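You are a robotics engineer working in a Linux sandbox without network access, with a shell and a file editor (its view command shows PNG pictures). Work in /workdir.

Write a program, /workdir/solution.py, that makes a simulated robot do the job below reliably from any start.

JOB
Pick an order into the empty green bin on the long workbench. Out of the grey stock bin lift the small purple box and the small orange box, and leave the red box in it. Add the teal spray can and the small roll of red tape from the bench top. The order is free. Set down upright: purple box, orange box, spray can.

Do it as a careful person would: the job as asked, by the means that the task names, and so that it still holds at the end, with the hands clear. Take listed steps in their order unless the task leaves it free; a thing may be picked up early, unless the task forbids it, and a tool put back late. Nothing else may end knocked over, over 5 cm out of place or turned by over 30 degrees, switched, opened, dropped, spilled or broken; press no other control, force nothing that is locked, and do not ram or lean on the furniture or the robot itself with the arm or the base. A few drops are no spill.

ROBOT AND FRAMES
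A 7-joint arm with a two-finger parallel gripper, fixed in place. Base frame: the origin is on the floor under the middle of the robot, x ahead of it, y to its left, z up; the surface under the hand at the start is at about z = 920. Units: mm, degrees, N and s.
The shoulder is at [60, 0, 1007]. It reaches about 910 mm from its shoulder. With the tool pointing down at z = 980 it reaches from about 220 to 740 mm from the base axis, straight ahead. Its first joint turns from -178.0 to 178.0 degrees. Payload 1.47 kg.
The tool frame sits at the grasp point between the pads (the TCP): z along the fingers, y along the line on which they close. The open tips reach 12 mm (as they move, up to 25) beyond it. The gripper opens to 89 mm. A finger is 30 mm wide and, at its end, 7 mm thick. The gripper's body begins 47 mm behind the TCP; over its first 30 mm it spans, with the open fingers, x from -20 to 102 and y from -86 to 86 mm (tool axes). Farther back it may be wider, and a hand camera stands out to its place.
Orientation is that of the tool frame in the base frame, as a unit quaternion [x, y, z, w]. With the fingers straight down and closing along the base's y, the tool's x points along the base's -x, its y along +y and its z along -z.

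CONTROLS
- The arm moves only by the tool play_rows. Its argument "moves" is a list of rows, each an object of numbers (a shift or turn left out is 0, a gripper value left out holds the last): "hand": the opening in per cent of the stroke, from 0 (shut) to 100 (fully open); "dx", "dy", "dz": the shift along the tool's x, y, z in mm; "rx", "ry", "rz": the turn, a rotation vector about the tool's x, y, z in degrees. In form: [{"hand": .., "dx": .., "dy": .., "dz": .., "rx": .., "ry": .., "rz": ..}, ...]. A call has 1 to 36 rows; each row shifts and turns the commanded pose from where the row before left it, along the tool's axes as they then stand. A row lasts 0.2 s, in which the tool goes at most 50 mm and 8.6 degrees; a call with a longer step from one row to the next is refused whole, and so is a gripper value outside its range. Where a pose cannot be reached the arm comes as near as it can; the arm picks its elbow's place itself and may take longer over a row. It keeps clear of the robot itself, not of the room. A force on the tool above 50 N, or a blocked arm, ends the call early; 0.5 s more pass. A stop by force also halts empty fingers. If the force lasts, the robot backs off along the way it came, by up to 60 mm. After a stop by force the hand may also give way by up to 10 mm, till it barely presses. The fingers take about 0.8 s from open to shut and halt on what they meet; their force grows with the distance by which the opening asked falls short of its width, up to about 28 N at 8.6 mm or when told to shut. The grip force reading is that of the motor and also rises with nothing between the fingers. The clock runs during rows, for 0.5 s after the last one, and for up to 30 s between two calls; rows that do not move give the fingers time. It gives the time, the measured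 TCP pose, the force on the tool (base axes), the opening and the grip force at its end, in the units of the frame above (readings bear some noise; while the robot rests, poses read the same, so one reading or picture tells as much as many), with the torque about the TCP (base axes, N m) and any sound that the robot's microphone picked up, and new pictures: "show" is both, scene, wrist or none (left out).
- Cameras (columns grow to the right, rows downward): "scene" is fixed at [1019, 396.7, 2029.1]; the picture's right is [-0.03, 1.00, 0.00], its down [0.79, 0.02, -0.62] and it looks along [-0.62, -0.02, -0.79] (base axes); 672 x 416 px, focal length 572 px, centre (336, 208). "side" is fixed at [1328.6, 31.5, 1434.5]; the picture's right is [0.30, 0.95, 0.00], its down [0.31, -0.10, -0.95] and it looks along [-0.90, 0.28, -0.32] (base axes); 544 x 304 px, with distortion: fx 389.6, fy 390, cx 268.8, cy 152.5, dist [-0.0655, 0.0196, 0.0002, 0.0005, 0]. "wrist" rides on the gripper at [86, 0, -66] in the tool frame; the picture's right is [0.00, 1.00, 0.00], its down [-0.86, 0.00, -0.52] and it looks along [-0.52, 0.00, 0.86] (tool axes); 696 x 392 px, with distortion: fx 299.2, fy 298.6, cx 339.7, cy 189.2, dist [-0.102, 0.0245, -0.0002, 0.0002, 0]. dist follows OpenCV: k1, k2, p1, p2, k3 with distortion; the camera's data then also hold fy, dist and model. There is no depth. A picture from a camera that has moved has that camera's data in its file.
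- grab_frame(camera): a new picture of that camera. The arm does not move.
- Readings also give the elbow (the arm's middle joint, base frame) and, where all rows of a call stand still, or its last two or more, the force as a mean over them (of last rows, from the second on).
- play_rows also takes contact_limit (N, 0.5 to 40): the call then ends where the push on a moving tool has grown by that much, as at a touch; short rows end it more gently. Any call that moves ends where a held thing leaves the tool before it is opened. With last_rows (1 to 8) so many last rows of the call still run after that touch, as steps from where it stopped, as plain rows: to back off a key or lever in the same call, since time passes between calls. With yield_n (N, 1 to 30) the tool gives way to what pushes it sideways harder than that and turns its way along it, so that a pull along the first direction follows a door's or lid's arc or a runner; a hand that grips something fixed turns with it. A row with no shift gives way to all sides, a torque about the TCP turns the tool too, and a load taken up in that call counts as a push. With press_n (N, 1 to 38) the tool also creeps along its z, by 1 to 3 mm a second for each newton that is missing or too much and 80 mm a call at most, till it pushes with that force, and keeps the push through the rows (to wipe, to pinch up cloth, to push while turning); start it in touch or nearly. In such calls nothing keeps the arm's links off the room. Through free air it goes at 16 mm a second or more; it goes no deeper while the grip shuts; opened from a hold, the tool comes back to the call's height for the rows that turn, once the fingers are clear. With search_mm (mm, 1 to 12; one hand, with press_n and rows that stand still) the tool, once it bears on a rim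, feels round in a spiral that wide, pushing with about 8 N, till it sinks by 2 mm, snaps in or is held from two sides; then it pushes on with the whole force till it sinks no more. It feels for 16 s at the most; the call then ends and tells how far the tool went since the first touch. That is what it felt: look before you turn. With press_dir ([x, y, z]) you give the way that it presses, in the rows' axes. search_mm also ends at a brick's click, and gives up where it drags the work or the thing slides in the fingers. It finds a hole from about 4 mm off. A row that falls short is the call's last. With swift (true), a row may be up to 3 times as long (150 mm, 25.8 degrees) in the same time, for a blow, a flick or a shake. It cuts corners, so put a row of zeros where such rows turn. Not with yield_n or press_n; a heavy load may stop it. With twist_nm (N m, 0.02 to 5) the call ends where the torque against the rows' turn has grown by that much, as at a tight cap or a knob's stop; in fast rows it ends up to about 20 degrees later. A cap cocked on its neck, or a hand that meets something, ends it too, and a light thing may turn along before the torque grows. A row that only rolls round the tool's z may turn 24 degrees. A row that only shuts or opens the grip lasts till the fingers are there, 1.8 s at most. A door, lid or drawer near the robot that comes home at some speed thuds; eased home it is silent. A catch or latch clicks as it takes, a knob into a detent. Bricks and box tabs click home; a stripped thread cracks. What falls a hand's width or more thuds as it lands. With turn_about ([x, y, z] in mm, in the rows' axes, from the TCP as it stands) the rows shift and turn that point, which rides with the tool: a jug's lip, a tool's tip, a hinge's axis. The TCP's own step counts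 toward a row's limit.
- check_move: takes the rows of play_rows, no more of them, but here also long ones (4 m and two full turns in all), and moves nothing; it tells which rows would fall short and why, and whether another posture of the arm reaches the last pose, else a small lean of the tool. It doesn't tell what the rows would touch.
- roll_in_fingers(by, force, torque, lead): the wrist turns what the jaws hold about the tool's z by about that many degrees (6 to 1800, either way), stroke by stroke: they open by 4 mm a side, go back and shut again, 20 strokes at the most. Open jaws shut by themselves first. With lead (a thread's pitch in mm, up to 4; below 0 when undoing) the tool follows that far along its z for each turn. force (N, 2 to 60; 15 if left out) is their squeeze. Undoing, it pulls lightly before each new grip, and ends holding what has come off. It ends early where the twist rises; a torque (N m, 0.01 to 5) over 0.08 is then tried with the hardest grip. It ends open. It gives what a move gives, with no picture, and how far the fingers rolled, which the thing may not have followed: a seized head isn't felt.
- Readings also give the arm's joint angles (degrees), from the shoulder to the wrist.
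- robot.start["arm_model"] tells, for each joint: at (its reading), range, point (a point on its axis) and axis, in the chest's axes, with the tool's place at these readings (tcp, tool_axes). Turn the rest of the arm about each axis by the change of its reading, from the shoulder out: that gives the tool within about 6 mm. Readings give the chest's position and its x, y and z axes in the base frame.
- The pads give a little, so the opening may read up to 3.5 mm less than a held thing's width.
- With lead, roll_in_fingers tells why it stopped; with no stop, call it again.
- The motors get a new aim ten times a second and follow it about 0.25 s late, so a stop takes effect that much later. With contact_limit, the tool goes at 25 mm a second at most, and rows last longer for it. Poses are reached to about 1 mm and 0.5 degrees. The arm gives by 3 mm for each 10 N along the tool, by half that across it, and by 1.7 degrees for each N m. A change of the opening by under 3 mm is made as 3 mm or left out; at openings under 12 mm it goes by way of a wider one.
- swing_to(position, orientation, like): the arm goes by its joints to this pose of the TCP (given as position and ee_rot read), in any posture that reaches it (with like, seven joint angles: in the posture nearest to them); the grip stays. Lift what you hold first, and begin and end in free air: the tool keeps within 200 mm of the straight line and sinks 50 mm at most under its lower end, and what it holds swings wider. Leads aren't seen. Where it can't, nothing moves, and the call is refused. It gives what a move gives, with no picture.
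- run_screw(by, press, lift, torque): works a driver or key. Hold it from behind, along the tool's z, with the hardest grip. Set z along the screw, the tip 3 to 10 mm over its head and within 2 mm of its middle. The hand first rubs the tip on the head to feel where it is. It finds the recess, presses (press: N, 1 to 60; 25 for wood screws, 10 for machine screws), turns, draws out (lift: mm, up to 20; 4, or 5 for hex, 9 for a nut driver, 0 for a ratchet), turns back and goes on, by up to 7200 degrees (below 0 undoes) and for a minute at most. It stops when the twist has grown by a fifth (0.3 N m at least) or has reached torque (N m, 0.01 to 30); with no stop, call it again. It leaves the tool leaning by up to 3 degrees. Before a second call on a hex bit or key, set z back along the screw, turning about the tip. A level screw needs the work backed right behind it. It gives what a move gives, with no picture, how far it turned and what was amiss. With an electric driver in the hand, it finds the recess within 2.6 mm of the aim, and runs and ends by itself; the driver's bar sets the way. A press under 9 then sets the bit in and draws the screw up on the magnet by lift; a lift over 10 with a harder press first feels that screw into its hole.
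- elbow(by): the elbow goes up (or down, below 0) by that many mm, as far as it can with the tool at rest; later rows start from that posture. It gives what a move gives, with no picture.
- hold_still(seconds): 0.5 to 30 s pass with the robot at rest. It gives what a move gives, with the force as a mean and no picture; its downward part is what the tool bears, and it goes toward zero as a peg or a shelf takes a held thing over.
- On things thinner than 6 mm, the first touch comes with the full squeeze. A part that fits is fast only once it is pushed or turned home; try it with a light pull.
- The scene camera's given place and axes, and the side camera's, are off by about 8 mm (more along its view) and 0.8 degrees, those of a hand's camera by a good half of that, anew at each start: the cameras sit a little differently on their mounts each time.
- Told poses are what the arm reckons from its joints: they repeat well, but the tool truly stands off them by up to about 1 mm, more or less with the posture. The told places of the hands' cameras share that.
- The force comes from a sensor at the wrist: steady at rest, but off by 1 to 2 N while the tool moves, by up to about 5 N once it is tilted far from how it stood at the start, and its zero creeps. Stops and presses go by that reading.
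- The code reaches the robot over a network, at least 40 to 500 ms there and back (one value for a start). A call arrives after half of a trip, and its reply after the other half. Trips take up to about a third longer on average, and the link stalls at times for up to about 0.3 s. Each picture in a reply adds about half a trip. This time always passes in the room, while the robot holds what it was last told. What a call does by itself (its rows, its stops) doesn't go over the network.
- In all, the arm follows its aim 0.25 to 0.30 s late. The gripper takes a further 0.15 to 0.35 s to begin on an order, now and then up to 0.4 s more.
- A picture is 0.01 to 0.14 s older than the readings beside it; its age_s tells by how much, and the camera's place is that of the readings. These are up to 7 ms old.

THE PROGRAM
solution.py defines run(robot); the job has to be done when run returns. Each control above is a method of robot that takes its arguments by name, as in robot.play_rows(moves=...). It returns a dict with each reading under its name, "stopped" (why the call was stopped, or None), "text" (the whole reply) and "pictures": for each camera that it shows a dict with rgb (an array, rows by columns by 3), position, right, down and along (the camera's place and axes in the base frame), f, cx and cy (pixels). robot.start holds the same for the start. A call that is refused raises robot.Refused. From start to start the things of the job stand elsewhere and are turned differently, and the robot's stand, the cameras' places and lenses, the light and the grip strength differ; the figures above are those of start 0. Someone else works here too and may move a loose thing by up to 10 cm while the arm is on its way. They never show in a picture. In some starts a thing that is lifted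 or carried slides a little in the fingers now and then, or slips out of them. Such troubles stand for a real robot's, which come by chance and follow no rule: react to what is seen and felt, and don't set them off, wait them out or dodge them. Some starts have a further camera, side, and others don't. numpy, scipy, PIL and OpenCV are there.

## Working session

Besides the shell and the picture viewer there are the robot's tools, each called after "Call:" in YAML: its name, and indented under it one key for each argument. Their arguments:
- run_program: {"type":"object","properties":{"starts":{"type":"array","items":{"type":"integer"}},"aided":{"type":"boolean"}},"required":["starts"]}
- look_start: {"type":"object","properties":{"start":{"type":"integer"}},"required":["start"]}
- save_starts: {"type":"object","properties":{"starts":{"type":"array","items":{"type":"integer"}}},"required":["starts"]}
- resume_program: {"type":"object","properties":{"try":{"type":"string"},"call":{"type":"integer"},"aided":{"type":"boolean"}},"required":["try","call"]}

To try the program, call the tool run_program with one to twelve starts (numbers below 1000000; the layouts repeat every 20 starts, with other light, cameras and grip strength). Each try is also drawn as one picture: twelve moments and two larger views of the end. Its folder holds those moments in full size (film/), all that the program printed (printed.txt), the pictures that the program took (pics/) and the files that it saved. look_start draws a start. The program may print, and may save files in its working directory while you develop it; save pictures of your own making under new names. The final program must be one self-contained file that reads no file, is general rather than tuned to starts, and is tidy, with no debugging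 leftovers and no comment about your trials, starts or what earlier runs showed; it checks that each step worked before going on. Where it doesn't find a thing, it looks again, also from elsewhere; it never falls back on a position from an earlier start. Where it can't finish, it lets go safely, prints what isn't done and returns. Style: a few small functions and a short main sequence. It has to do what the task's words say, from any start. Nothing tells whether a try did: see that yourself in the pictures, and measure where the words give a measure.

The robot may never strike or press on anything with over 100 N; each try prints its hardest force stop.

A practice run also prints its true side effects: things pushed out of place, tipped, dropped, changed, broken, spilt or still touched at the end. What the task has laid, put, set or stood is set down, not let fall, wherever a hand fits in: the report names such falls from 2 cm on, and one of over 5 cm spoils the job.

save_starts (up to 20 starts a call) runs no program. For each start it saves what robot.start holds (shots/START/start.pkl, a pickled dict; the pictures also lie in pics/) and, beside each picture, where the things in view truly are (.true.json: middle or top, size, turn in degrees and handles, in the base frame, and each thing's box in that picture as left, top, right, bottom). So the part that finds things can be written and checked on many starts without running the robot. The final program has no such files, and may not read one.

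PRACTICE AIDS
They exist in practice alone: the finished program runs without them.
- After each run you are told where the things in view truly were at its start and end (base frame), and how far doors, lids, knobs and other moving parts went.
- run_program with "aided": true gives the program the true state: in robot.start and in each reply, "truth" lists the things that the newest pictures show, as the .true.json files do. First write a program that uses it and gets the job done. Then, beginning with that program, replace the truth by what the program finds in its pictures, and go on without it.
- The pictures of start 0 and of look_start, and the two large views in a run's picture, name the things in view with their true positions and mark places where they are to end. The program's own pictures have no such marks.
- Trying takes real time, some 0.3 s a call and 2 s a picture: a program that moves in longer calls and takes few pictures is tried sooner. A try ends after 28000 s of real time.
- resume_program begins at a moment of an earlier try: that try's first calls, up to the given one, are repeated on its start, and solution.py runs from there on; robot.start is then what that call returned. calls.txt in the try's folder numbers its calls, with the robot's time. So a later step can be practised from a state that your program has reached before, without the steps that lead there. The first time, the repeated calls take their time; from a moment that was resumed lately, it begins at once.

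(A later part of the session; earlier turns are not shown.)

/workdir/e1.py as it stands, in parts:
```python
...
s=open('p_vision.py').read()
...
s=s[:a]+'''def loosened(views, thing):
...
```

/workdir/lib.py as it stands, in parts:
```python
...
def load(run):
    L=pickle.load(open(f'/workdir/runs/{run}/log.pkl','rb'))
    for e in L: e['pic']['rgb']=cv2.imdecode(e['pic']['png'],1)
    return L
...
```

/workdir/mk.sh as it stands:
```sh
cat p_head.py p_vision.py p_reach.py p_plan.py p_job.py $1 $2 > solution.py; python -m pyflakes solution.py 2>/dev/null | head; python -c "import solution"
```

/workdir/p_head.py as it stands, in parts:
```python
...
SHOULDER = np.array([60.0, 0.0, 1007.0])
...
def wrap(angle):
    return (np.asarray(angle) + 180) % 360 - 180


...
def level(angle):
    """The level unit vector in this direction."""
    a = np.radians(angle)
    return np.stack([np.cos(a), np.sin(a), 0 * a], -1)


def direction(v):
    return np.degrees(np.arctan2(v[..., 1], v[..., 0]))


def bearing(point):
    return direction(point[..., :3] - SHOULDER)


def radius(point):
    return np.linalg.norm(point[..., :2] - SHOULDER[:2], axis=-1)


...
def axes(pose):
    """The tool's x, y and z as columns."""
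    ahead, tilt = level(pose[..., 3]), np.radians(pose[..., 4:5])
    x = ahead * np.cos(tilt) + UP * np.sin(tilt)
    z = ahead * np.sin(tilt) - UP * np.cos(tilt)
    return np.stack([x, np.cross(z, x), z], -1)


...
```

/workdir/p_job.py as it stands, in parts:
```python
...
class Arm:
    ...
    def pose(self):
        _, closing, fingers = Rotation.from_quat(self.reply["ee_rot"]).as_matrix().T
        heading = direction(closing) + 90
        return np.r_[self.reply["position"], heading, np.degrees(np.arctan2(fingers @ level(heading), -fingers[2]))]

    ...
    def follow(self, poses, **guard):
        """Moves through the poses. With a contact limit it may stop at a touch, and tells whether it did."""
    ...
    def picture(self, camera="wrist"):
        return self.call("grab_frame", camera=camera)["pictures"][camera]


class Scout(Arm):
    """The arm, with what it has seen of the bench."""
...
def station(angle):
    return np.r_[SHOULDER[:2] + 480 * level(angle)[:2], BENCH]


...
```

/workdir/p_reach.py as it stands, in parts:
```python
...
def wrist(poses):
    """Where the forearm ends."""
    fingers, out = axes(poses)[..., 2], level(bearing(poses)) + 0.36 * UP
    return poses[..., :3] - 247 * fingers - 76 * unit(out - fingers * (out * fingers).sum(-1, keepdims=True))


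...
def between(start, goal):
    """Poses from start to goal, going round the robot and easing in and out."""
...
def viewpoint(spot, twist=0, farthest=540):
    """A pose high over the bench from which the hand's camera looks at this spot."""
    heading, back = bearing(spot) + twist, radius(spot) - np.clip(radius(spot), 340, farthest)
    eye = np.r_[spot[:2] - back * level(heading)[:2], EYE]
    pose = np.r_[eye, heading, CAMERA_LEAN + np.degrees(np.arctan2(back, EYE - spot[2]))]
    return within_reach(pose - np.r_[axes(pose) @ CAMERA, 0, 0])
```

```bash
cd /workdir; grep -v "recognise\|track\|check (" runs/045_start282/out.txt | cut -c1-330 | head -70; wc -l runs/045_start282/out.txt
```

```text
   elbow 13 [  47.8 -172.9  -88.1] [ 520.4  -34.1 1289.2   60.1   30.8] [-74.9, 52.1, 126.4, 69.7, -37.0, 105.1, -30.2]
   TEXT call 14 t 338.2 out of reach, approached as far as the arm can: row 1 [520.4, -34.4, 1289.4] F [0.3, 0.2, 0.1] M [-0.03, 0.02, 0.05] w 11.5
   survey #15 t338 cpu1 [-7.2  5.6 -4.2 -0.  -0.2 -0.3]
   scan #26 t352 cpu12 green bin [436.9  92.5 980. ] True
   scan #39 t380 cpu7 red box [112.2 606.6 962.5] True
   elbow 44 [ 156.3 -141.2  -42.3] [ 402.9  211.6 1281.8   36.8   52.9] [-95.1, 55.8, 153.1, 124.6, -46.3, 58.9, 28.6]
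   scan #51 t400 cpu5 spray can [533.7 352.4 953. ] True
   elbow 60 [  89.5 -180.1  -36.5] [ 414.7   12.6 1289.3    2.5   31. ] [-110.4, 48.5, 154.1, 104.1, -40.6, 93.9, 32.5]
   TEXT call 61 t 413.9 out of reach, approached as far as the arm can: row 1 [415.0, 13.0, 1288.7] F [0.2, -0.7, 0.2] M [0.05, 0.07, 0.1] w 11.5
   choose_grasp #68 t418 cpu2 spray can [536.1 352.6 951.   58.2  -5. ] r592 roll22 cost 2.7 depth 35
   check_load #80 t441 cpu0 drop 0.0 [ 0.2  0.  -1.9] can s0.42 up[1.0, 0.0, 0.0] err [-2.3 -0.  -1.3] tilt 90
   pick #80 t441 cpu0 w 63.7 F [0.1, -0.2, -3.4] joints [-115.0, -32.1, 141.0, 77.9, 17.4, 80.6, -32.1]
   carry from z976 at z1176 to z1180 rows [10, 15, 1]
   elbow 83 [ 205.2  -95.2 -116.3] [ 381.   502.4 1173.8   75.1   85.2] [-27.8, 56.1, 111.0, 131.4, 34.1, -31.9, -81.8]
      arm 83 [ 381.   502.4 1173.8   75.1   85.2] elbow [289.1, -65.1, 1186.2] model [  83.9   30.1 1302.5] wrist [ 274.6  270.6 1132.3] j [-27.8, 56.1, 111.0, 131.4, 34.1, -31.9, -81.8] F [0.3, 0.1, -3.4] None
   TEXT call 84 t 450.9 out of reach, approached as far as the arm can: row 1 [380.5, 502.0, 1173.8] F [0.2, 0.1, -3.3] M [-0.01, -0.07, 0.07] w 63.7
      arm 85 [ 380.6  501.7 1180.6   74.9   85.3] elbow [142.0, 14.8, 1293.0] model [  81.4   27.1 1303. ] wrist [ 273.5  270.3 1138.3] j [-25.6, 9.8, 69.6, 126.5, -49.7, -40.7, 28.4] F [0.5, 0.0, -3.4] None
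   check_load #86 t452 cpu0 drop 2.0 [-1.8  0.  -1.8] can s0.42 up[0.0, 0.0, 1.0] err [-5.1 -0.6 -0.9]
      arm 88 [ 380.8  502.  1181.1   75.    85.3] elbow [142.0, 14.8, 1293.0] model [  81.4   27.1 1303. ] wrist [ 274.   270.5 1139. ] j [-25.7, 9.7, 69.7, 126.4, -49.8, -40.6, 28.7] F [0.5, 0.0, -3.3] None
   TEXT call 89 t 458.3 the forearm leant on something, up to 58 N|stopped in row 17: the arm was blocked (forearm on something outside); the commanded pose is now the measured one [377.0, 506.6, 1127.5] F [0.3, 0.2, -3.4] M [0.0, -0.08, 0.05] w 63.7
      arm 89 [ 377.   506.6 1127.5   75.3   85.6] elbow [178.1, 18.0, 1279.9] model [ 101.3   53.7 1297.2] wrist [ 271.6  274.7 1084.2] j [-14.4, 17.2, 62.6, 132.4, -38.1, -44.5, 9.4] F [0.3, 0.2, -3.4] stopped in row 17: the arm was blocked (forearm on something outside); the commanded pose is now the measured one
   check_load #90 t458 cpu0 drop 0.0 [ 0.2  0.  -1.9] can s0.42 up[-0.0, 0.0, 1.0] err [-3.2 -1.1 -1.3]
      arm 91 [ 380.5  501.5 1181.2   74.8   85.2] elbow [140.1, 16.9, 1293.1] model [  80.9   26.5 1303.1] wrist [ 273.2  270.2 1139.2] j [-25.3, 9.1, 69.1, 126.5, -49.7, -40.8, 29.1] F [0.3, 0.3, -3.4] None
   set_down #91 t460 cpu0 False [ 380.5  501.8 1021.6   75.    85.4] r595 roll18 dz 159.6 uv [219.7 349.3]
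   check_load #92 t460 cpu0 drop 2.0 [-1.8 -0.  -1.8] can s0.42 up[0.0, 0.0, 1.0] err [-4.5 -0.6 -1.2]
      arm 94 [ 380.9  501.7 1182.3   75.2   85.2] elbow [143.0, 14.9, 1293.0] model [  80.9   26.2 1303.1] wrist [ 274.7  269.8 1140.9] j [-25.5, 9.8, 69.2, 125.9, -51.0, -40.6, 29.7] F [0.3, 0.0, -3.4] None
   TEXT call 95 t 466.3 the forearm leant on something, up to 49 N|stopped in row 16: the arm was blocked; the commanded pose is now the measured one [377.5, 508.0, 1133.3] F [0.6, -0.2, -3.0] M [-0.06, -0.05, 0.11] w 63.7
      arm 95 [ 377.5  508.  1133.3   75.    86.2] elbow [176.0, 20.0, 1281.1] model [ 100.5   53.2 1297.4] wrist [ 271.   277.1 1087.5] j [-13.7, 16.7, 62.2, 132.0, -37.5, -44.8, 9.0] F [0.6, -0.2, -3.0] stopped in row 16: the arm was blocked; the commanded pose is now the measured one
   check_load #96 t466 cpu0 drop 0.0 [ 0.2 -0.  -1.9] can s0.42 up[-0.01, 0.0, 1.0] err [-2.4 -0.7 -0.9] tilt 1
   TEXT call 97 t 468.0 stopped in row 4: the held thing left the tool; the commanded pose is now the measured one [380.6, 502.0, 1182.0] F [0.3, 0.3, 0.2] M [-0.03, -0.07, 0.06] w 0.0
      arm 97 [ 380.6  502.  1182.    74.9   85.5] elbow [141.1, 17.2, 1293.0] model [  81.4   27.1 1303. ] wrist [ 273.3  270.9 1138.9] j [-24.5, 9.4, 68.4, 126.4, -49.5, -41.1, 28.8] F [0.3, 0.3, 0.2] stopped in row 4: the held thing left the tool; the commanded pose is now the measured one
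   !! moved can (array([321., 599., 953.]), 4.0, 90) -> [336. 601. 953.] -175.0 90 t 470.1 tcp [380.3, 502.3, 1182.1]
   let_go #98 t470 cpu0 [ 380.3  502.3 1182.1   74.9   85.4]
spray can: it slipped out of the hand
   scan #110 t481 cpu9 spray can [ 380.1  500.2 1020. ] True
   choose_grasp #214 t481 cpu6 spray can [343.8 520.3 951.   95.3  50. ] r593 roll34 cost 51.5 depth 35
   drag #310 t481 cpu2 False [ 294.8  366.  1295.3   57.4   53.5]
spray can: there is no way there
   elbow 318 [ 55.8 198.1 -48.3] [ 280.4  477.9 1282.6   65.3   45.5] [-85.2, -31.6, 95.9, 41.8, -120.6, -84.8, 159.1]
   TEXT call 319 t 524.3 out of reach, approached as far as the arm can: row 1 [280.4, 478.3, 1282.7] F [-0.1, -0.3, 0.4] M [0.0, -0.01, 0.06] w 79.5
   TEXT call 320 t 525.2 out of reach, approached as far as the arm can: row 1 [280.6, 478.4, 1282.4] F [-0.1, -0.2, 0.5] M [-0.02, -0.01, 0.04] w 79.5
   choose_grasp #425 t525 cpu6 spray can [343.3 522.2 951.   94.9  50. ] r594 roll33 cost 51.5 depth 35
   drag #521 t525 cpu2 False [ 280.6  478.4 1282.4   65.4   45.3]
   elbow 522 [ 75.2 185.3 -45.4] [ 280.6  478.4 1282.4   65.4   45.3] [-99.0, -24.4, 139.2, 35.6, -152.3, -79.4, 170.3]
   TEXT call 529 t 560.5 out of reach, approached as far as the arm can: row 1 [343.3, 522.0, 1196.9] F [-0.2, 0.0, -0.1] M [0.02, -0.06, 0.0] w 79.5
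   elbow 531 [ 59.8  86.5 -43. ] [ 343.6  521.5 1070.8   94.9   50.2] [-120.0, -23.7, 156.8, 84.0, -118.3, -56.4, 97.6]
   TEXT call 531 t 563.9 out of reach, approached as far as the arm can: row 1 [343.6, 521.5, 1070.8] F [-0.1, -0.1, 0.2] M [0.0, -0.05, 0.01] w 79.5
      arm 537 [343.5 525.1 975.2  94.4  49.9] elbow [152.1, 157.9, 1241.9] model [ 128.4   77.3 1286.6] wrist [ 319.3  292.8 1085.8] j [-110.9, -29.2, 145.1, 99.3, -99.4, -53.6, 75.7] F [0.2, -0.1, -2.6] None
   check_load #538 t577 cpu0 drop 0.0 [52.8  0.  60. ] can s0.42 up[1.0, -0.0, -0.0] err [10.   0.6 -3.6] tilt 99
   pick #538 t577 cpu1 w 64.0 F [0.2, -0.1, -2.6] joints [-110.9, -29.2, 145.1, 99.3, -99.4, -53.6, 75.7]
   elbow 587 [ 20.4  73.4 -44.1] [343.2 525.5 952.   94.5  50. ] [-112.6, -30.4, 147.6, 102.1, -96.0, -52.0, 70.2]
      arm 587 [343.2 525.5 952.   94.5  50. ] elbow [157.9, 160.9, 1237.0] model [ 137.5   87.5 1281.1] wrist [ 319.4  293.1 1062.4] j [-112.6, -30.4, 147.6, 102.1, -96.0, -52.0, 70.2] F [-0.2, -0.3, -0.1] stopped in row 11: the force on the tool changed by as much as was asked; the commanded pose now lies on the row's line, as 
   let_go #588 t588 cpu0 [343.2 525.4 952.   94.5  50. ]
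spray can: it could not be set down
   elbow 597 [106.3 140.8 -91.2] [ 343.   525.5 1201.4   94.5   49.9] [-118.0, -39.0, 135.0, 37.6, -109.8, -82.0, 124.8]
   TEXT call 598 t 593.0 out of reach, approached as far as the arm can: row 1 [342.8, 525.6, 1201.7] F [0.1, 0.1, 0.1] M [0.0, -0.04, 0.04] w 80.3
   scan #609 t604 cpu8 spray can [336.9 605.2 953. ] True
   choose_grasp #716 t604 cpu6 spray can [345.2 521.1 951.   94.9  55. ] r594 roll34 cost 52.4 depth 35
   drag #812 t604 cpu2 False [ 357.8  386.6 1299.2   95.1   60.4]
   elbow 819 [ 97.  136.6 -75.3] [ 344.9  520.7 1220.5   95.    54.9] [-115.5, -34.4, 133.1, 46.9, -106.1, -79.7, 118.4]
   TEXT call 820 t 645.8 out of reach, approached as far as the arm can: row 1 [345.0, 520.5, 1220.7] F [0.1, 0.0, 0.3] M [-0.03, -0.05, 0.03] w 80.3
   TEXT call 822 t 649.5 out of reach, approached as far as the arm can: row 1 [345.5, 521.2, 1070.8] F [0.0, 0.1, 0.4] M [-0.05, -0.06, 0.02] w 80.3
   !! moved purple (array([366., 127., 965.]), -140.0, 0) -> [363. 111. 965.] -138.0 0 t 657.8 tcp [345.9, 518.4, 951.2]
   !! moved green (array([437.,  97., 980.]), 39.0, 0) -> [435.  80. 980.] 42.0 None t 657.8 tcp [345.9, 518.4, 951.2]
   !! moved orange (array([456.,  18., 965.]), -141.0, 0) -> [458.   5. 965.] -138.0 0 t 657.8 tcp [345.9, 518.4, 951.2]
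   !! moved tape (array([418.,  77., 932.]), 178.0, 0) -> [417.  61. 932.] -179.0 0 t 657.8 tcp [345.9, 518.4, 951.2]
   TEXT call 826 t 657.8 the wrist leant on something, up to 46 N [345.9, 518.4, 951.2] F [0.2, 0.1, 0.2] M [-0.03, -0.04, 0.04] w 80.3
   elbow 828 [ 26.7  72.2 -40.6] [345.9 518.  976.7  94.9  54.6] [-114.6, -27.9, 148.1, 105.0, -92.3, -54.7, 65.4]
      arm 828 [345.9 518.  976.7  94.9  54.6] elbow [159.1, 149.0, 1245.1] model [ 132.4   76.8 1285.7] wrist [ 322.1  278.  1069.5] j [-114.6, -27.9, 148.1, 105.0, -92.3, -54.7, 65.4] F [0.0, -0.3, -2.7] None
   check_load #829 t662 cpu0 drop 0.0 [47.8  0.  63.7] can s0.43 up[1.0, 0.0, 0.0] err [  6.3  -0.4 -11.4] tilt 99
2882 runs/045_start282/out.txt
```

View /workdir/runs/045_start282/film.png

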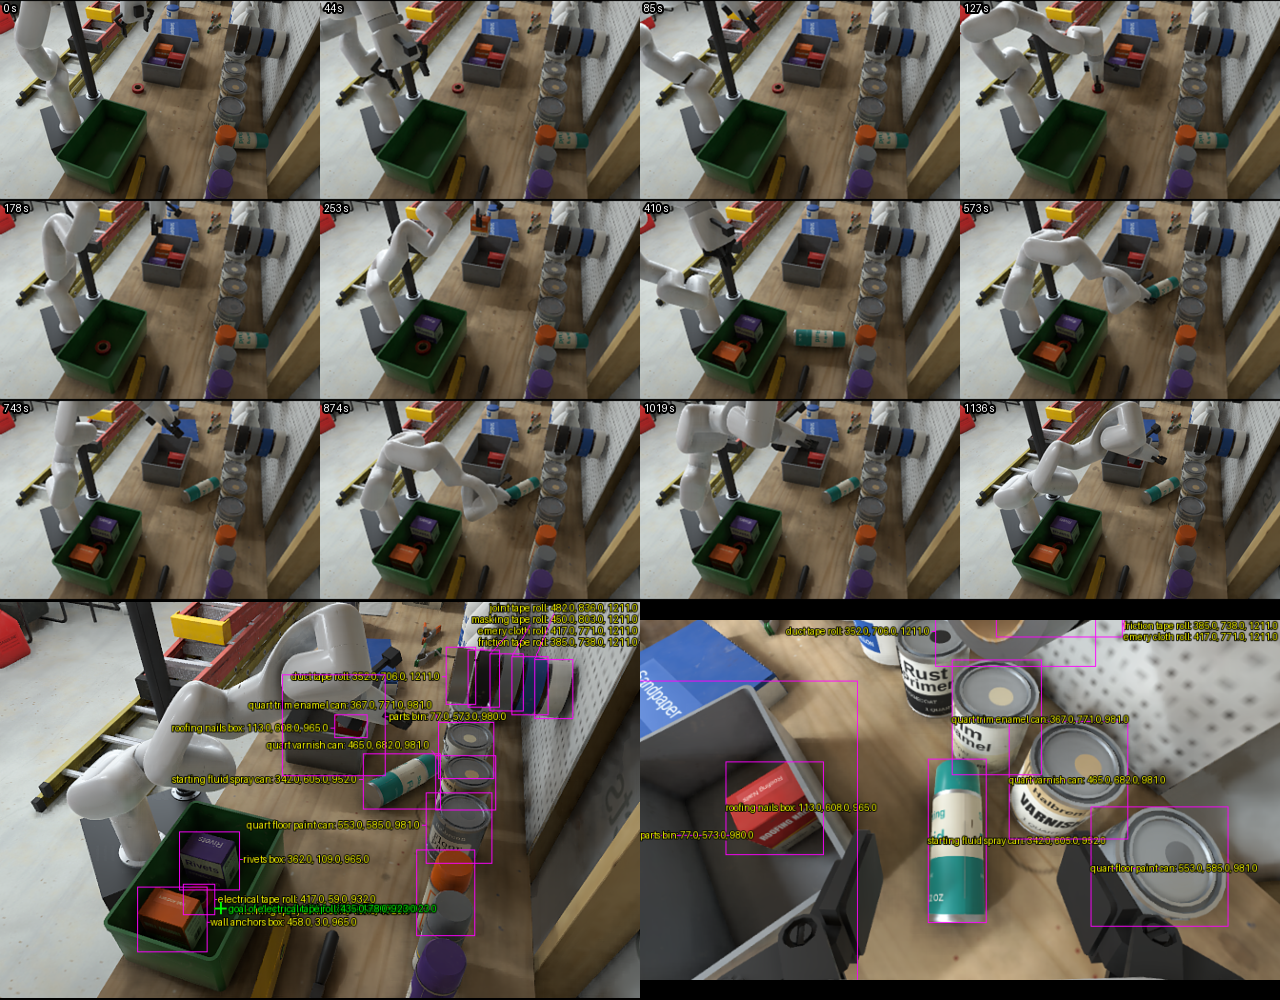

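```bash
cd /workdir
cat > t64.py <<'E'
import pickle,numpy as np,re,glob,sys
from scipy.spatial.transform import Rotation
np.set_printoptions(precision=1,suppress=True,linewidth=170)
f=sorted(glob.glob('shots/*/start.pkl'))[0]
S=pickle.load(open(f,'rb')); M=S['arm_model']
def fk(q):
    P=[np.array(j['point'],float) for j in M['joints']]; A=[np.array(j['axis'],float) for j in M['joints']]
    tcp=np.array(M['tcp'],float); T=np.array(M['tool_axes'],float)
    for i,j in enumerate(M['joints']):
        R=Rotation.from_rotvec(A[i]/np.linalg.norm(A[i])*(q[i]-j['at']),degrees=True).as_matrix()
        for k in range(i+1,7): P[k]=P[i]+R@(P[k]-P[i]); A[k]=R@A[k]
        tcp=P[i]+R@(tcp-P[i]); T=T@R.T
    c=np.array([0,0,1007.])
    return np.array(P)+c,np.array(A),tcp+c,T
if __name__=='__main__':
    print(M); print({k:v for k,v in S.items() if k not in('pictures','arm_model','text')})
E
python t64.py
```

```text
{'at': [74.39, -1.44, 1.25, 83.34, -0.03, 97.97, -104.45], 'range': [[-175.0, 175.0], [-116.0, 118.0], [-175.0, 175.0], [-3.0, 181.0], [-175.0, 175.0], [-95.0, 178.0], [-175.0, 175.0]], 'point': [[60.0, 0.0, 0.0], [60.0, 0.0, 0.0], [58.0, -7.1, 292.9], [71.0, 43.8, 294.2], [152.3, 361.7, 419.2], [152.3, 361.7, 419.2], [171.3, 435.5, 322.3]], 'axis': [[0.0, 0.0, 1.0], [-0.9631, 0.269, 0.0], [-0.0068, -0.0242, 0.9997], [-0.9688, 0.2479, -0.0005], [0.2454, 0.9592, 0.1408], [-0.9688, 0.248, -0.0011], [0.0016, 0.0018, -1.0]], 'slides': [False, False, False, False, False, False, False], 'tcp': [171.6, 435.8, 172.5], 'tool_axes': [[-1.0, -0.0016, -0.0016], [-0.0016, 1.0, 0.0018], [0.0016, 0.0018, -1.0]]}
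{'stopped': None, 't': 0.0, 'position': [171.6, 435.7, 1179.4], 'ee_rot': [-0.001, 1.0, 0.001, 0.001], 'force': [0.0, 0.0, 0.0], 'moment': [0.0, 0.0, 0.0], 'gripper_width': 88.8, 'finger_force': 0.0, 'joint angles': [74.4, -1.4, 1.3, 83.3, 0.0, 98.0, -104.5], 'elbow': [70.8, 43.8, 1301.0], 'chest position': [-0.0, -0.1, 1006.9], 'chest axes': [[1.0, 0.0002, 0.0], [-0.0002, 1.0, 0.0], [0.0, 0.0, 1.0]]}
```

```bash
cd /workdir; cat > t64.py <<'E'
import pickle,numpy as np,re,glob,sys
from scipy.spatial.transform import Rotation
np.set_printoptions(precision=1,suppress=True,linewidth=170)
f=sorted(glob.glob('shots/*/start.pkl'))[0]
S=pickle.load(open(f,'rb')); M=S['arm_model']
def fk(q):
    P=np.array(M['point'],float); A=np.array(M['axis'],float)
    tcp=np.array(M['tcp'],float); T=np.array(M['tool_axes'],float)
    for i in range(7):
        R=Rotation.from_rotvec(A[i]/np.linalg.norm(A[i])*(q[i]-M['at'][i]),degrees=True).as_matrix()
        P[i+1:]=P[i]+(P[i+1:]-P[i])@R.T; A[i+1:]=A[i+1:]@R.T
        tcp=P[i]+R@(tcp-P[i]); T=T@R.T
    c=np.array([0,0,1007.])
    return P+c,A,tcp+c,T
def records():
    out=[]
    for fn in sorted(glob.glob('runs/*/out.txt')):
        for l in open(fn):
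            m=re.search(r'(?:joints |j |\] )\[((?:-?[\d.]+, ){6}-?[\d.]+)\]',l)
            if m: out.append((fn.split('/')[1],l.split()[0],np.array(eval(m.group(1)))))
    return out
if __name__=='__main__':
    import solution as s
    for q in ([-14.4, 17.2, 62.6, 132.4, -38.1, -44.5, 9.4],[-25.6, 9.8, 69.6, 126.5, -49.7, -40.7, 28.4],[-114.6, -27.9, 148.1, 105.0, -92.3, -54.7, 65.4]):
        P,A,t,T=fk(q); print('tcp',t,'elbow',P[3],'wrist',P[4],'fore',A[4].round(2).tolist(),'ax6',A[5].round(2).tolist())
    R=records(); print(len(R))
    for run,kind,q in R:
        P,A,t,T=fk(q); h=s.direction(T[1])+90; pose=np.r_[t,h,np.degrees(np.arctan2(T[2]@s.level(h),-T[2][2]))]
        e=np.linalg.norm(s.wrist(pose)-P[4])
        if e>25 and run<'045': print(run,kind,'r%.0f z%.0f roll%.0f tilt%.0f'%(s.radius(t),t[2],s.wrap(h-s.bearing(t)),pose[4]),'err',P[4]-s.wrist(pose),q)
E
python t64.py | cut -c1-190 | head -80
```

```text
tcp [ 377.   506.8 1127.3] elbow [ 177.9   17.9 1279.7] wrist [ 325.4  259.8 1072.3] fore [0.28, 0.6, -0.74] ax6 [-0.96, 0.24, -0.17]
tcp [ 380.8  501.8 1180.5] elbow [ 142.5   15.1 1292.6] wrist [ 350.5  249.5 1134.2] fore [0.48, 0.6, -0.63] ax6 [-0.86, 0.19, -0.47]
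tcp [346.4 517.9 976. ] elbow [ 158.7  149.  1245. ] wrist [ 434.2  305.3 1093.5] fore [0.72, 0.34, -0.61] ax6 [-0.37, -0.56, -0.74]
402
004_start0 joints r700 z1002 roll-47 tilt30 err [31.4  4.3 14.3] [ 88.6  33.   14.5  74.3 -37.4  60.2  69.9]
004_start3 joints r700 z1004 roll-47 tilt30 err [31.9  4.9 15.1] [ 86.9  33.5  17.5  73.6 -39.5  61.5  71. ]
004_start4 joints r668 z1002 roll-50 tilt25 err [33.1  8.1 13.5] [ 78.5  31.6  32.3  77.9 -41.6  66.8  74.3]
004_start7 joints r701 z1003 roll-47 tilt30 err [32.9  5.5 15.8] [ 84.5  33.9  21.   73.8 -41.8  61.9  71.7]
007_start11 joints r667 z998 roll-50 tilt20 err [32.7  6.7  9.5] [ 73.9  35.2  39.3  74.2 -41.1  70.9  72.5]
007_start15 joints r805 z1090 roll-35 tilt65 err [ 21.1 -26.4  45.3] [ 40.1  39.8   2.7  64.9 -70.7  41.1  84. ]
007_start16 joints r252 z944 roll-9 tilt0 err [-27.4  18.6  -0.1] [ 30.5 -53.2  32.1 156.3  26.4  73.9 -16.8]
007_start17 joints r669 z998 roll-50 tilt20 err [32.2  7.4  9.9] [ 73.8  35.9  39.8  73.4 -41.9  71.6  72.8]
007_start17 joints r342 z998 roll73 tilt20 err [-26.3  18.6  11.3] [ 49.5 -28.7  -0.9 140.9  21.2  67.4 -93.3]
007_start20 joints r701 z1003 roll-47 tilt30 err [34.   5.2 15.7] [ 83.1  34.2  23.2  73.6 -42.9  62.5  72.3]
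007_start23 joints r700 z1003 roll-47 tilt30 err [29.4  3.7 13.3] [ 92.9  32.6   8.4  74.2 -33.6  59.3  68.3]
014_start0 pick r573 z1016 roll78 tilt40 err [-2.4 37.5 31.1] [  -3.4   18.2    0.5   92.7   41.1   75.9 -105.8]
014_start0 pick r703 z1028 roll-50 tilt25 err [33.6  6.2 13.4] [ 71.7  45.7  51.6  59.4 -58.   81.   73.8]
017_start22 elbow r338 z1072 roll0 tilt80 err [ 69.4 -33.5  63.2] [  75.7  -81.2  -45.2  177.1 -123.3   17.9   81.2]
017_start22 elbow r338 z1026 roll-0 tilt80 err [ 52.4  -7.8 133. ] [  64.9  -66.8  -23.4  174.8 -161.7   11.1  141. ]
017_start22 elbow r338 z1026 roll-0 tilt80 err [ 46.9  -2.7 138.2] [  63.1  -65.9  -19.1  174.3 -164.7   10.4  147.9]
017_start22 elbow r338 z1026 roll-0 tilt80 err [ 46.9  -2.7 138.2] [  63.1  -65.9  -19.1  174.3 -164.7   10.4  147.8]
017_start22 elbow r460 z1076 roll50 tilt-0 err [ 96.3 117.1  -0.3] [  70.1   33.6  -29.9   56.2 -164.   -93.8  119.7]
017_start22 elbow r461 z1076 roll50 tilt-0 err [ 96.1 117.   -0.1] [  70.1   33.5  -29.9   56.3 -164.   -93.7  119.7]
017_start22 elbow r461 z1084 roll50 tilt0 err [ 88.9 123.2  -0. ] [  59.4   32.6   -8.3   52.9 -175.5  -94.7  127.2]
017_start22 elbow r461 z1084 roll50 tilt0 err [ 88.9 123.1  -0. ] [  59.5   32.6   -8.5   52.9 -175.4  -94.7  127.3]
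017_start22 elbow r460 z1036 roll50 tilt0 err [ 95.  118.    0.1] [  70.3   30.5  -25.9   66.9 -167.   -85.2  120.5]
017_start22 elbow r460 z987 roll50 tilt0 err [ 95.9 117.2  -0.1] [  71.7   30.   -26.1   75.9 -166.9  -77.   120.3]
017_start22 elbow r460 z988 roll50 tilt0 err [ 95.7 117.2   0.1] [  71.7   29.9  -26.1   75.9 -166.9  -77.   120.3]
017_start22 elbow r460 z1012 roll50 tilt0 err [ 95.3 117.4   0.2] [  71.5   30.   -26.6   71.8 -166.8  -81.   120.6]
017_start22 pick r460 z1012 roll50 tilt0 err [ 95.3 117.4   0.2] [  71.5   30.   -26.6   71.8 -166.8  -81.   120.6]
017_start22 elbow r460 z1012 roll50 tilt0 err [ 95.3 117.4   0.2] [  71.5   30.   -26.6   71.8 -166.8  -81.   120.5]
017_start22 elbow r461 z1013 roll90 tilt-0 err [ 95.8 118.   -0.3] [  70.5   30.3  -25.4   70.9 -167.4  -81.6   80.8]
017_start22 elbow r461 z1013 roll90 tilt-0 err [ 95.8 118.   -0.3] [  70.5   30.3  -25.4   70.9 -167.4  -81.6   80.8]
017_start22 elbow r460 z1031 roll90 tilt0 err [ 95.4 118.6  -0.3] [  70.2   30.6  -25.5   67.6 -167.3  -84.6   80.5]
017_start22 elbow r460 z1031 roll90 tilt0 err [ 95.4 118.6  -0.3] [  70.2   30.6  -25.5   67.6 -167.3  -84.6   80.5]
017_start22 elbow r369 z1083 roll90 tilt0 err [ 13.8 -99.2 -48.4] [ 164.5   44.9 -147.5  136.5 -118.1  -58.1   26.9]
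018_start22 elbow r453 z1021 roll-0 tilt62 err [-48.7  71.4  80.5] [  23.   -37.2   48.3  150.5  125.1   14.  -101.7]
019_start22 elbow r430 z1227 roll-37 tilt77 err [  1.4 -18.5  32.5] [-12.  -50.   31.5 141.7 -49.   27.5  77.1]
019_start23 elbow r483 z1282 roll0 tilt31 err [ 31.1 -18.2   4.3] [-46.6  36.2 130.4  89.6 -44.1  85.5  27.4]
021_start23 pick r703 z1024 roll-48 tilt20 err [25.8  2.3  7. ] [ 81.1  42.2  30.2  55.8 -37.9  76.9  64.6]
021_start26 elbow r396 z1116 roll32 tilt70 err [-14.4  30.1  53.2] [ 39.1 -51.  -19.4 157.1  63.4  29.  -89.1]
021_start43 pick r700 z1019 roll-48 tilt15 err [26.3  2.8  5.1] [ 75.8  49.   45.9  49.  -46.4  85.1  64.8]
022_start20 pick r703 z1027 roll-50 tilt25 err [30.5  4.7 12.2] [ 78.4  41.1  36.   60.4 -46.9  75.9  71.6]
025_start23 pick r568 z1003 roll30 tilt-15 err [25.9 -0.7  2.6] [ 58.2  40.   47.4  63.4 -31.9 102.2 -12.8]
026_start22 elbow r339 z1034 roll-151 tilt10 err [ 0.7 27.  -3.3] [-54.7 -37.5  52.3 123.   20.9  89.4 127.8]
027_start47 pick r701 z1024 roll-50 tilt20 err [29.9  4.8  8.9] [ 73.5  48.8  51.6  52.5 -54.5  85.   70.3]
042_start256 pick r534 z1009 roll-63 tilt-30 err [ 3.8 24.9 12.9] [-33.3  27.3  18.3  76.8  16.7  94.3  55.2]
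```

```bash
cd /workdir; awk '$1>=280 && $1<=300 || $1>=498 && $1<=510' runs/045_start282/calls.txt | tr '\n' ';'; cat > d_swing.py <<'E'

# dev only: try swing_to from a flipped wrist
def run(robot):
    np.set_printoptions(precision=1, suppress=True, linewidth=170)
    a=Scout(robot)
    def show(tag): print(tag,a.pose,a.reply['joint angles'],'t',a.reply['t'],a.reply['stopped'])
    show('start')
    def swing(pose,like):
        try:
            a.reply=robot.swing_to(position=[float(v) for v in pose[:3]],orientation=[float(v) for v in Rotation.from_matrix(axes(pose)).as_quat()],like=[float(v) for v in like])
            print(a.reply['text'][:300].replace('\n','|')); return True
        except robot.Refused as e: print('refused',e)
    goal=viewpoint(station(45))
    a.follow(between(a.pose,goal)); show('view')
    q=a.reply['joint angles']
    swing(goal,[45,0,0,90,0,90,0]); show('after')
    a.picture('scene')
E
sh mk.sh d_swing.py
```

```text
280 461.7 s play_rows;281 466.3 s play_rows;282 466.4 s grab_frame;283 468.0 s play_rows;284 470.1 s play_rows;285 470.2 s check_move;286 472.3 s play_rows;287 474.5 s play_rows;288 474.6 s grab_frame;289 476.2 s play_rows;290 476.2 s grab_frame;291 478.0 s play_rows;292 478.1 s grab_frame;293 479.6 s play_rows;294 479.7 s grab_frame;295 481.4 s play_rows;296 481.5 s grab_frame;297 490.6 s check_move;298 490.8 s check_move;299 490.9 s check_move;300 491.0 s check_move;498 519.4 s check_move;499 519.5 s check_move;500 519.6 s check_move;501 519.7 s check_move;502 519.8 s check_move;503 520.9 s play_rows;504 522.7 s play_rows;505 524.3 s elbow;506 525.2 s elbow;507 525.3 s grab_frame;508 526.2 s check_move;509 526.3 s check_move;510 526.4 s check_move;
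```

Call:
resume_program:
  try: "045_start282"
  call: 506

```text
start 282: the program ran to its end; ended at 534 s after 3 calls; force stops 0; side effects: none; picture: runs/046_start282/film.png
truly, at the start (base frame, mm): rivets box middle [99.0, 495.0, 965.0], turned -135.0 degrees; green parts bin top [435.0, 94.0, 923.0], turned 40.0 degrees; wall anchors box middle [0.0, 594.0, 965.0], turned -135.0 degrees; starting fluid spray can middle [659.0, 561.0, 953.0], turned 148.0 degrees; electrical tape roll middle [163.0, 349.0, 929.0], turned -123.0 degrees; parts bin middle [78.0, 573.0, 980.0], turned -135.0 degrees; roofing nails box middle [113.0, 608.0, 965.0], turned -135.0 degrees; duct tape roll middle [352.0, 706.0, 1211.0], turned -45.0 degrees; friction tape roll middle [385.0, 738.0, 1211.0], turned -45.0 degrees
truly, at the end (base frame, mm): rivets box middle [364.0, 122.0, 965.0], turned -140.0 degrees; green parts bin top [435.0, 91.0, 923.0], turned 39.0 degrees; wall anchors box middle [454.0, 13.0, 965.0], turned -141.0 degrees; starting fluid spray can middle [286.0, 514.0, 953.0], turned 176.0 degrees; electrical tape roll middle [416.0, 73.0, 932.0], turned 178.0 degrees; parts bin middle [435.0, 91.0, 980.0], turned 39.0 degrees; duct tape roll middle [352.0, 706.0, 1211.0], turned -45.0 degrees; marking spray can middle [683.0, 429.0, 1020.0], turned 42.0 degrees; friction tape roll middle [385.0, 738.0, 1211.0], turned -45.0 degrees
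start [ 324.4  419.8 1160.4   61.    20. ] [-85.2, 13.5, 148.9, 103.8, -10.9, 68.0, 4.1] t 525.8 None
view [ 371.1  310.7 1288.5   45.2   31. ] [-92.4, 26.8, 152.9, 96.8, -19.9, 76.9, 13.9] t 528.5 None
t: 533.6|position: [371.8, 311.0, 1289.0]|ee_rot: [0.89, 0.368, 0.248, -0.102]|force: [-0.1, -0.1, 0.5]|moment: [-0.02, 0.01, 0.04]|gripper_width: 80.3|finger_force: 0.0|joint angles: [42.6, -22.4, 1.5, 97.5, 1.0, 73.8, -0.7]|elbow: [12.2, -42.0, 1298.0]|chest position: [0.1, 0.1, 1006.9]|chest axes
after [ 371.8  311.  1289.    44.9   31.1] [42.6, -22.4, 1.5, 97.5, 1.0, 73.8, -0.7] t 533.6 None
```

```bash
cd /workdir; cat > d_swing.py <<'E'

# dev only: try swing_to from a flipped wrist
def run(robot):
    np.set_printoptions(precision=1, suppress=True, linewidth=170)
    a=Scout(robot)
    def show(tag): print(tag,a.pose,a.reply['joint angles'],'t',a.reply['t'],a.reply['stopped'])
    def swing(pose,like):
        try:
            a.reply=robot.swing_to(position=[float(v) for v in pose[:3]],orientation=[float(v) for v in Rotation.from_matrix(axes(pose)).as_quat()],like=[float(v) for v in like])
            return True
        except robot.Refused as e: print('refused',str(e)[:200])
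    goal=viewpoint(station(45))
    a.follow(between(a.pose,goal)); show('view')
    for like in ([45,-10,0,70,170,-80,170],[45,-10,0,70,-170,-80,-170],[-100,-24,139,36,-152,-79,170]):
        swing(goal,like); show('flip')
        swing(goal,[45,0,0,90,0,90,0]); show('back')
    # stand-up poses and the way back by rows
    for r,roll,tilt in ((595,18,85),(595,0,80),(600,0,60),(600,20,60),(520,-15,60),(680,10,60),(680,-20,70),(520,5,75)):
        b=50; p=np.r_[SHOULDER[:2]+r*level(b)[:2],1200,b+roll,tilt]
        try:
            a.follow(between(a.pose,np.r_[p[:4],0])); a.follow(between(a.pose,p)); show(f'{r} {roll} {tilt}')
            a.follow(between(a.pose,goal)); show('    view')
        except Setback as e: show(str(e))
        swing(goal,[45,0,0,90,0,90,0])
E
sh mk.sh d_swing.py
```

```text
(no output)
```

Call:
run_program:
  starts: [2]
  aided: true

```text
start 2: the program ran to its end; ended at 85 s after 39 calls; force stops 0; side effects: none; picture: runs/047_start2/film.png
truly, at the start (base frame, mm): rivets box middle [99.0, 495.0, 965.0], turned -135.0 degrees; green parts bin top [435.0, 94.0, 923.0], turned 40.0 degrees; wall anchors box middle [0.0, 594.0, 965.0], turned -135.0 degrees; starting fluid spray can middle [659.0, 561.0, 953.0], turned 148.0 degrees; electrical tape roll middle [163.0, 349.0, 929.0], turned -123.0 degrees; duct tape roll middle [352.0, 706.0, 1211.0], turned -45.0 degrees; parts bin middle [78.0, 573.0, 980.0], turned -135.0 degrees; roofing nails box middle [113.0, 608.0, 965.0], turned -135.0 degrees; friction tape roll middle [385.0, 738.0, 1211.0], turned -45.0 degrees; emery cloth roll middle [417.0, 771.0, 1211.0], turned -45.0 degrees; quart varnish can middle [465.0, 681.0, 981.0], turned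 -17.0 degrees
truly, at the end (base frame, mm): rivets box middle [99.0, 495.0, 965.0], turned -135.0 degrees; green parts bin top [435.0, 94.0, 923.0], turned 40.0 degrees; wall anchors box middle [0.0, 594.0, 965.0], turned -135.0 degrees; starting fluid spray can middle [659.0, 561.0, 953.0], turned 148.0 degrees; electrical tape roll middle [163.0, 349.0, 929.0], turned -123.0 degrees; parts bin middle [435.0, 94.0, 980.0], turned 40.0 degrees; duct tape roll middle [352.0, 706.0, 1211.0], turned -45.0 degrees; marking spray can middle [683.0, 429.0, 1020.0], turned 42.0 degrees; friction tape roll middle [385.0, 738.0, 1211.0], turned -45.0 degrees
view [ 371.9  311.4 1289.5   45.1   31.1] [45.2, -22.2, -0.3, 97.2, 0.1, 74.0, 0.0] t 5.6 None
flip [ 371.8  311.5 1289.5   45.    31.1] [45.2, -22.2, -0.3, 97.2, 0.2, 74.0, -0.1] t 6.5 None
back [ 371.8  311.5 1289.5   45.    31.1] [45.2, -22.2, -0.3, 97.2, 0.2, 74.0, -0.1] t 7.4 None
flip [ 371.6  311.5 1289.5   45.1   31.1] [47.3, -22.3, -1.7, 97.2, -0.7, 74.0, 0.6] t 8.5 None
back [ 371.3  311.7 1289.4   45.    31.1] [47.3, -22.3, -1.6, 97.3, -0.8, 74.0, 0.6] t 9.4 None
flip [ 371.3  311.7 1289.5   45.    31.1] [47.3, -22.3, -1.6, 97.3, -0.8, 74.0, 0.6] t 10.3 None
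back [ 371.3  311.7 1289.5   45.    31.1] [47.3, -22.3, -1.6, 97.3, -0.8, 74.0, 0.6] t 11.3 None
595 18 85 [ 441.9  456.  1199.1   67.9   84.6] [64.2, -11.0, -15.1, 119.1, 121.9, 21.6, -128.5] t 17.2 None
    view [ 371.3  311.1 1289.1   45.1   31.3] [22.4, -23.7, 14.9, 97.5, 10.1, 74.3, -7.3] t 20.2 None
595 0 80 [ 442.5  455.  1199.8   49.9   80. ] [58.8, -7.4, -7.5, 132.9, 3.7, -25.7, -4.2] t 27.2 None
    view [ 371.   311.3 1289.4   44.8   31.4] [39.6, -22.8, 3.5, 97.8, 2.5, 73.5, -1.5] t 29.9 None
600 0 60 [ 445.9  459.5 1200.4   50.    60.3] [44.3, -10.2, 5.7, 120.7, 3.9, 9.1, -2.9] t 36.1 None
    view [ 371.4  311.7 1289.5   45.3   30.7] [42.9, -22.0, 1.5, 96.8, 0.9, 74.5, -0.9] t 38.4 None
600 20 60 [ 446.   459.4 1199.8   70.1   59.8] [46.0, -8.5, 0.8, 113.4, 50.9, 26.4, -59.7] t 44.6 None
    view [ 370.3  311.1 1289.2   44.6   31.3] [27.4, -23.5, 11.8, 97.8, 7.7, 74.0, -5.0] t 46.9 None
520 -15 60 [ 394.1  398.4 1200.3   34.6   59.9] [34.5, -26.3, 14.7, 131.5, -27.7, 17.6, 38.5] t 53.2 None
    view [ 371.8  311.5 1288.4   45.1   31.2] [52.8, -22.6, -5.5, 97.7, -3.0, 73.6, 2.2] t 55.5 None
680 10 60 [ 498.   520.3 1199.5   60.2   60. ] [42.5, 5.7, 7.9, 101.0, 31.4, 16.1, -35.7] t 62.3 None
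    view [ 369.1  311.6 1288.    44.9   31.6] [35.6, -23.3, 6.6, 98.4, 3.7, 73.2, -2.5] t 65.0 None
680 -20 70 [ 497.3  520.8 1200.7   29.9   69.9] [49.7, 5.9, 1.7, 99.8, -74.9, 21.0, 81.7] t 72.0 None
    view [ 370.1  310.6 1289.2   45.3   31.2] [59.6, -23.1, -9.7, 97.6, -6.3, 74.2, 4.3] t 74.7 None
520 5 75 [ 394.3  397.9 1200.2   54.8   74.9] [73.5, -26.3, -17.3, 143.6, 19.8, -14.6, -25.9] t 81.3 None
    view [ 371.5  311.6 1288.9   45.2   31. ] [31.2, -22.7, 9.2, 97.3, 6.0, 74.2, -4.6] t 83.8 None
```

```bash
cd /workdir; cat t63.py; grep -n "forearm" p_*.py d_spy.py
```

```text
from lib import *
part=int(sys.argv[1]); name=sys.argv[2]; count=int(sys.argv[3])
runs=[f.split('/')[1] for f in sorted(glob.glob('runs/*/bench.pkl'))]
print(len(runs)); rng=np.random.default_rng(part); seen=set()
def choose(b,thing):
    best,worst,tried=(None,np.inf,None),150,set()
    for cost,grasp in b.grasps(thing):
        load=thing.in_hand(grasp); hold=tuple(np.r_[load.centre/10,load.axes[:,2]*20,grasp[4]].round())
        if cost>worst-1: break
        if hold not in tried:
            more,place=next(b.places(load,grasp,worst-cost),(np.inf,None))
            if cost+more<worst: best,worst=(grasp,min(best[1],cost),place),cost+more
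            tried.add(hold)
    return best
for run in runs[::-1]:
    lay=int(run.split('start')[1])%20
    B=pickle.load(open(f'runs/{run}/bench.pkl','rb'))
    if lay in seen or len(B)<4 or name not in B[3]['things']: continue
    seen.add(lay)
    if len(seen)%2!=part: continue
    for rep in range(count):
        b=bench_at(run,B[3 if name=='spray can' else 1]['n']); t0=b.things[name]; g=b.things['green bin']
        for _ in range(300):
            f=rng.uniform(0,1); c=t0.centre*f+g.centre*(1-f)+rng.normal(size=3)*90
            rest=rests(name)[rng.integers(1,len(rests(name)))]
            t=Thing(name,np.r_[c[:2],BENCH+abs(rest[2])@t0.half],turn(UP*rng.uniform(0,360))@rest,1); t=b.settled(t); bl=t.balls()
            if b.room(bl[:,:3],name,bl[:,3]).min()>2 and (b.is_bare(t.centre[None],20)[0] or b.in_bin(t.centre)): break
        else: continue
        b.update([t]); t=b.things[name]; log=f'{run} {t.centre[:2].round()} bin{int(b.in_bin(t.centre))} top{wrap(direction(t.axes[:,2])-bearing(t.centre)):.0f} up{t.axes[2].round()}:'; T=time.time(); ok=False
        for step in range(7):
            t=b.things[name]
            if g.holds(t.centre) and not turns_needed(t.shape,t.axes[2]): ok=True; break
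            grasp,cost,place=choose(b,t)
            if cost>30 and t.height<100 and (d:=next(b.drags(t,cost-10),None)):
                log+=f' drag{np.linalg.norm(d[1]):.0f}'; b.update([replace(t,centre=t.centre+d[1])]); continue
            if grasp is None: log+=' NOGRASP'; break
            load=t.in_hand(grasp); b.update([load.carried(place)]); b.parked.add(name); ro=lambda p:wrap(p[3]-bearing(p))
            log+=f' [c{cost:.0f} lever{np.linalg.norm((t.centre-grasp[:3])[:2]):.0f} t{grasp[4]:.0f}/{ro(grasp):.0f}>t{place[4]:.0f}/{ro(place):.0f} r{radius(place):.0f}]'
        print('OK ' if ok else 'BAD',log,f'{time.time()-T:.0f}s',flush=True)
p_job.py:83:            sag = forearm(self.pose)[-1, 2] - self.reply["elbow"][2]
p_job.py:84:            if sag > 35 or forearm(legs[-1][-1])[-1, 2] < RIM + 120:
p_plan.py:119:        """The least room at each pose round the forearm and the balls, which ride with the tool."""
p_plan.py:120:        points = np.hstack([poses[:, None, :3] + balls[..., :3] @ axes(poses).swapaxes(1, 2), forearm(poses)])
p_reach.py:21:    """Where the forearm ends."""
p_reach.py:30:def forearm(poses):
p_reach.py:40:    """Whether a load, given in the tool frame, comes near the robot's own forearm."""
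p_reach.py:41:    return load.distance((forearm(poses) - poses[:, None, :3]) @ axes(poses)).min(1) < 95
d_spy.py:21:            s.r=r; a=Arm(s); a.reply=r; d=np.array(r['elbow'])-forearm(a.pose)[-1]
```

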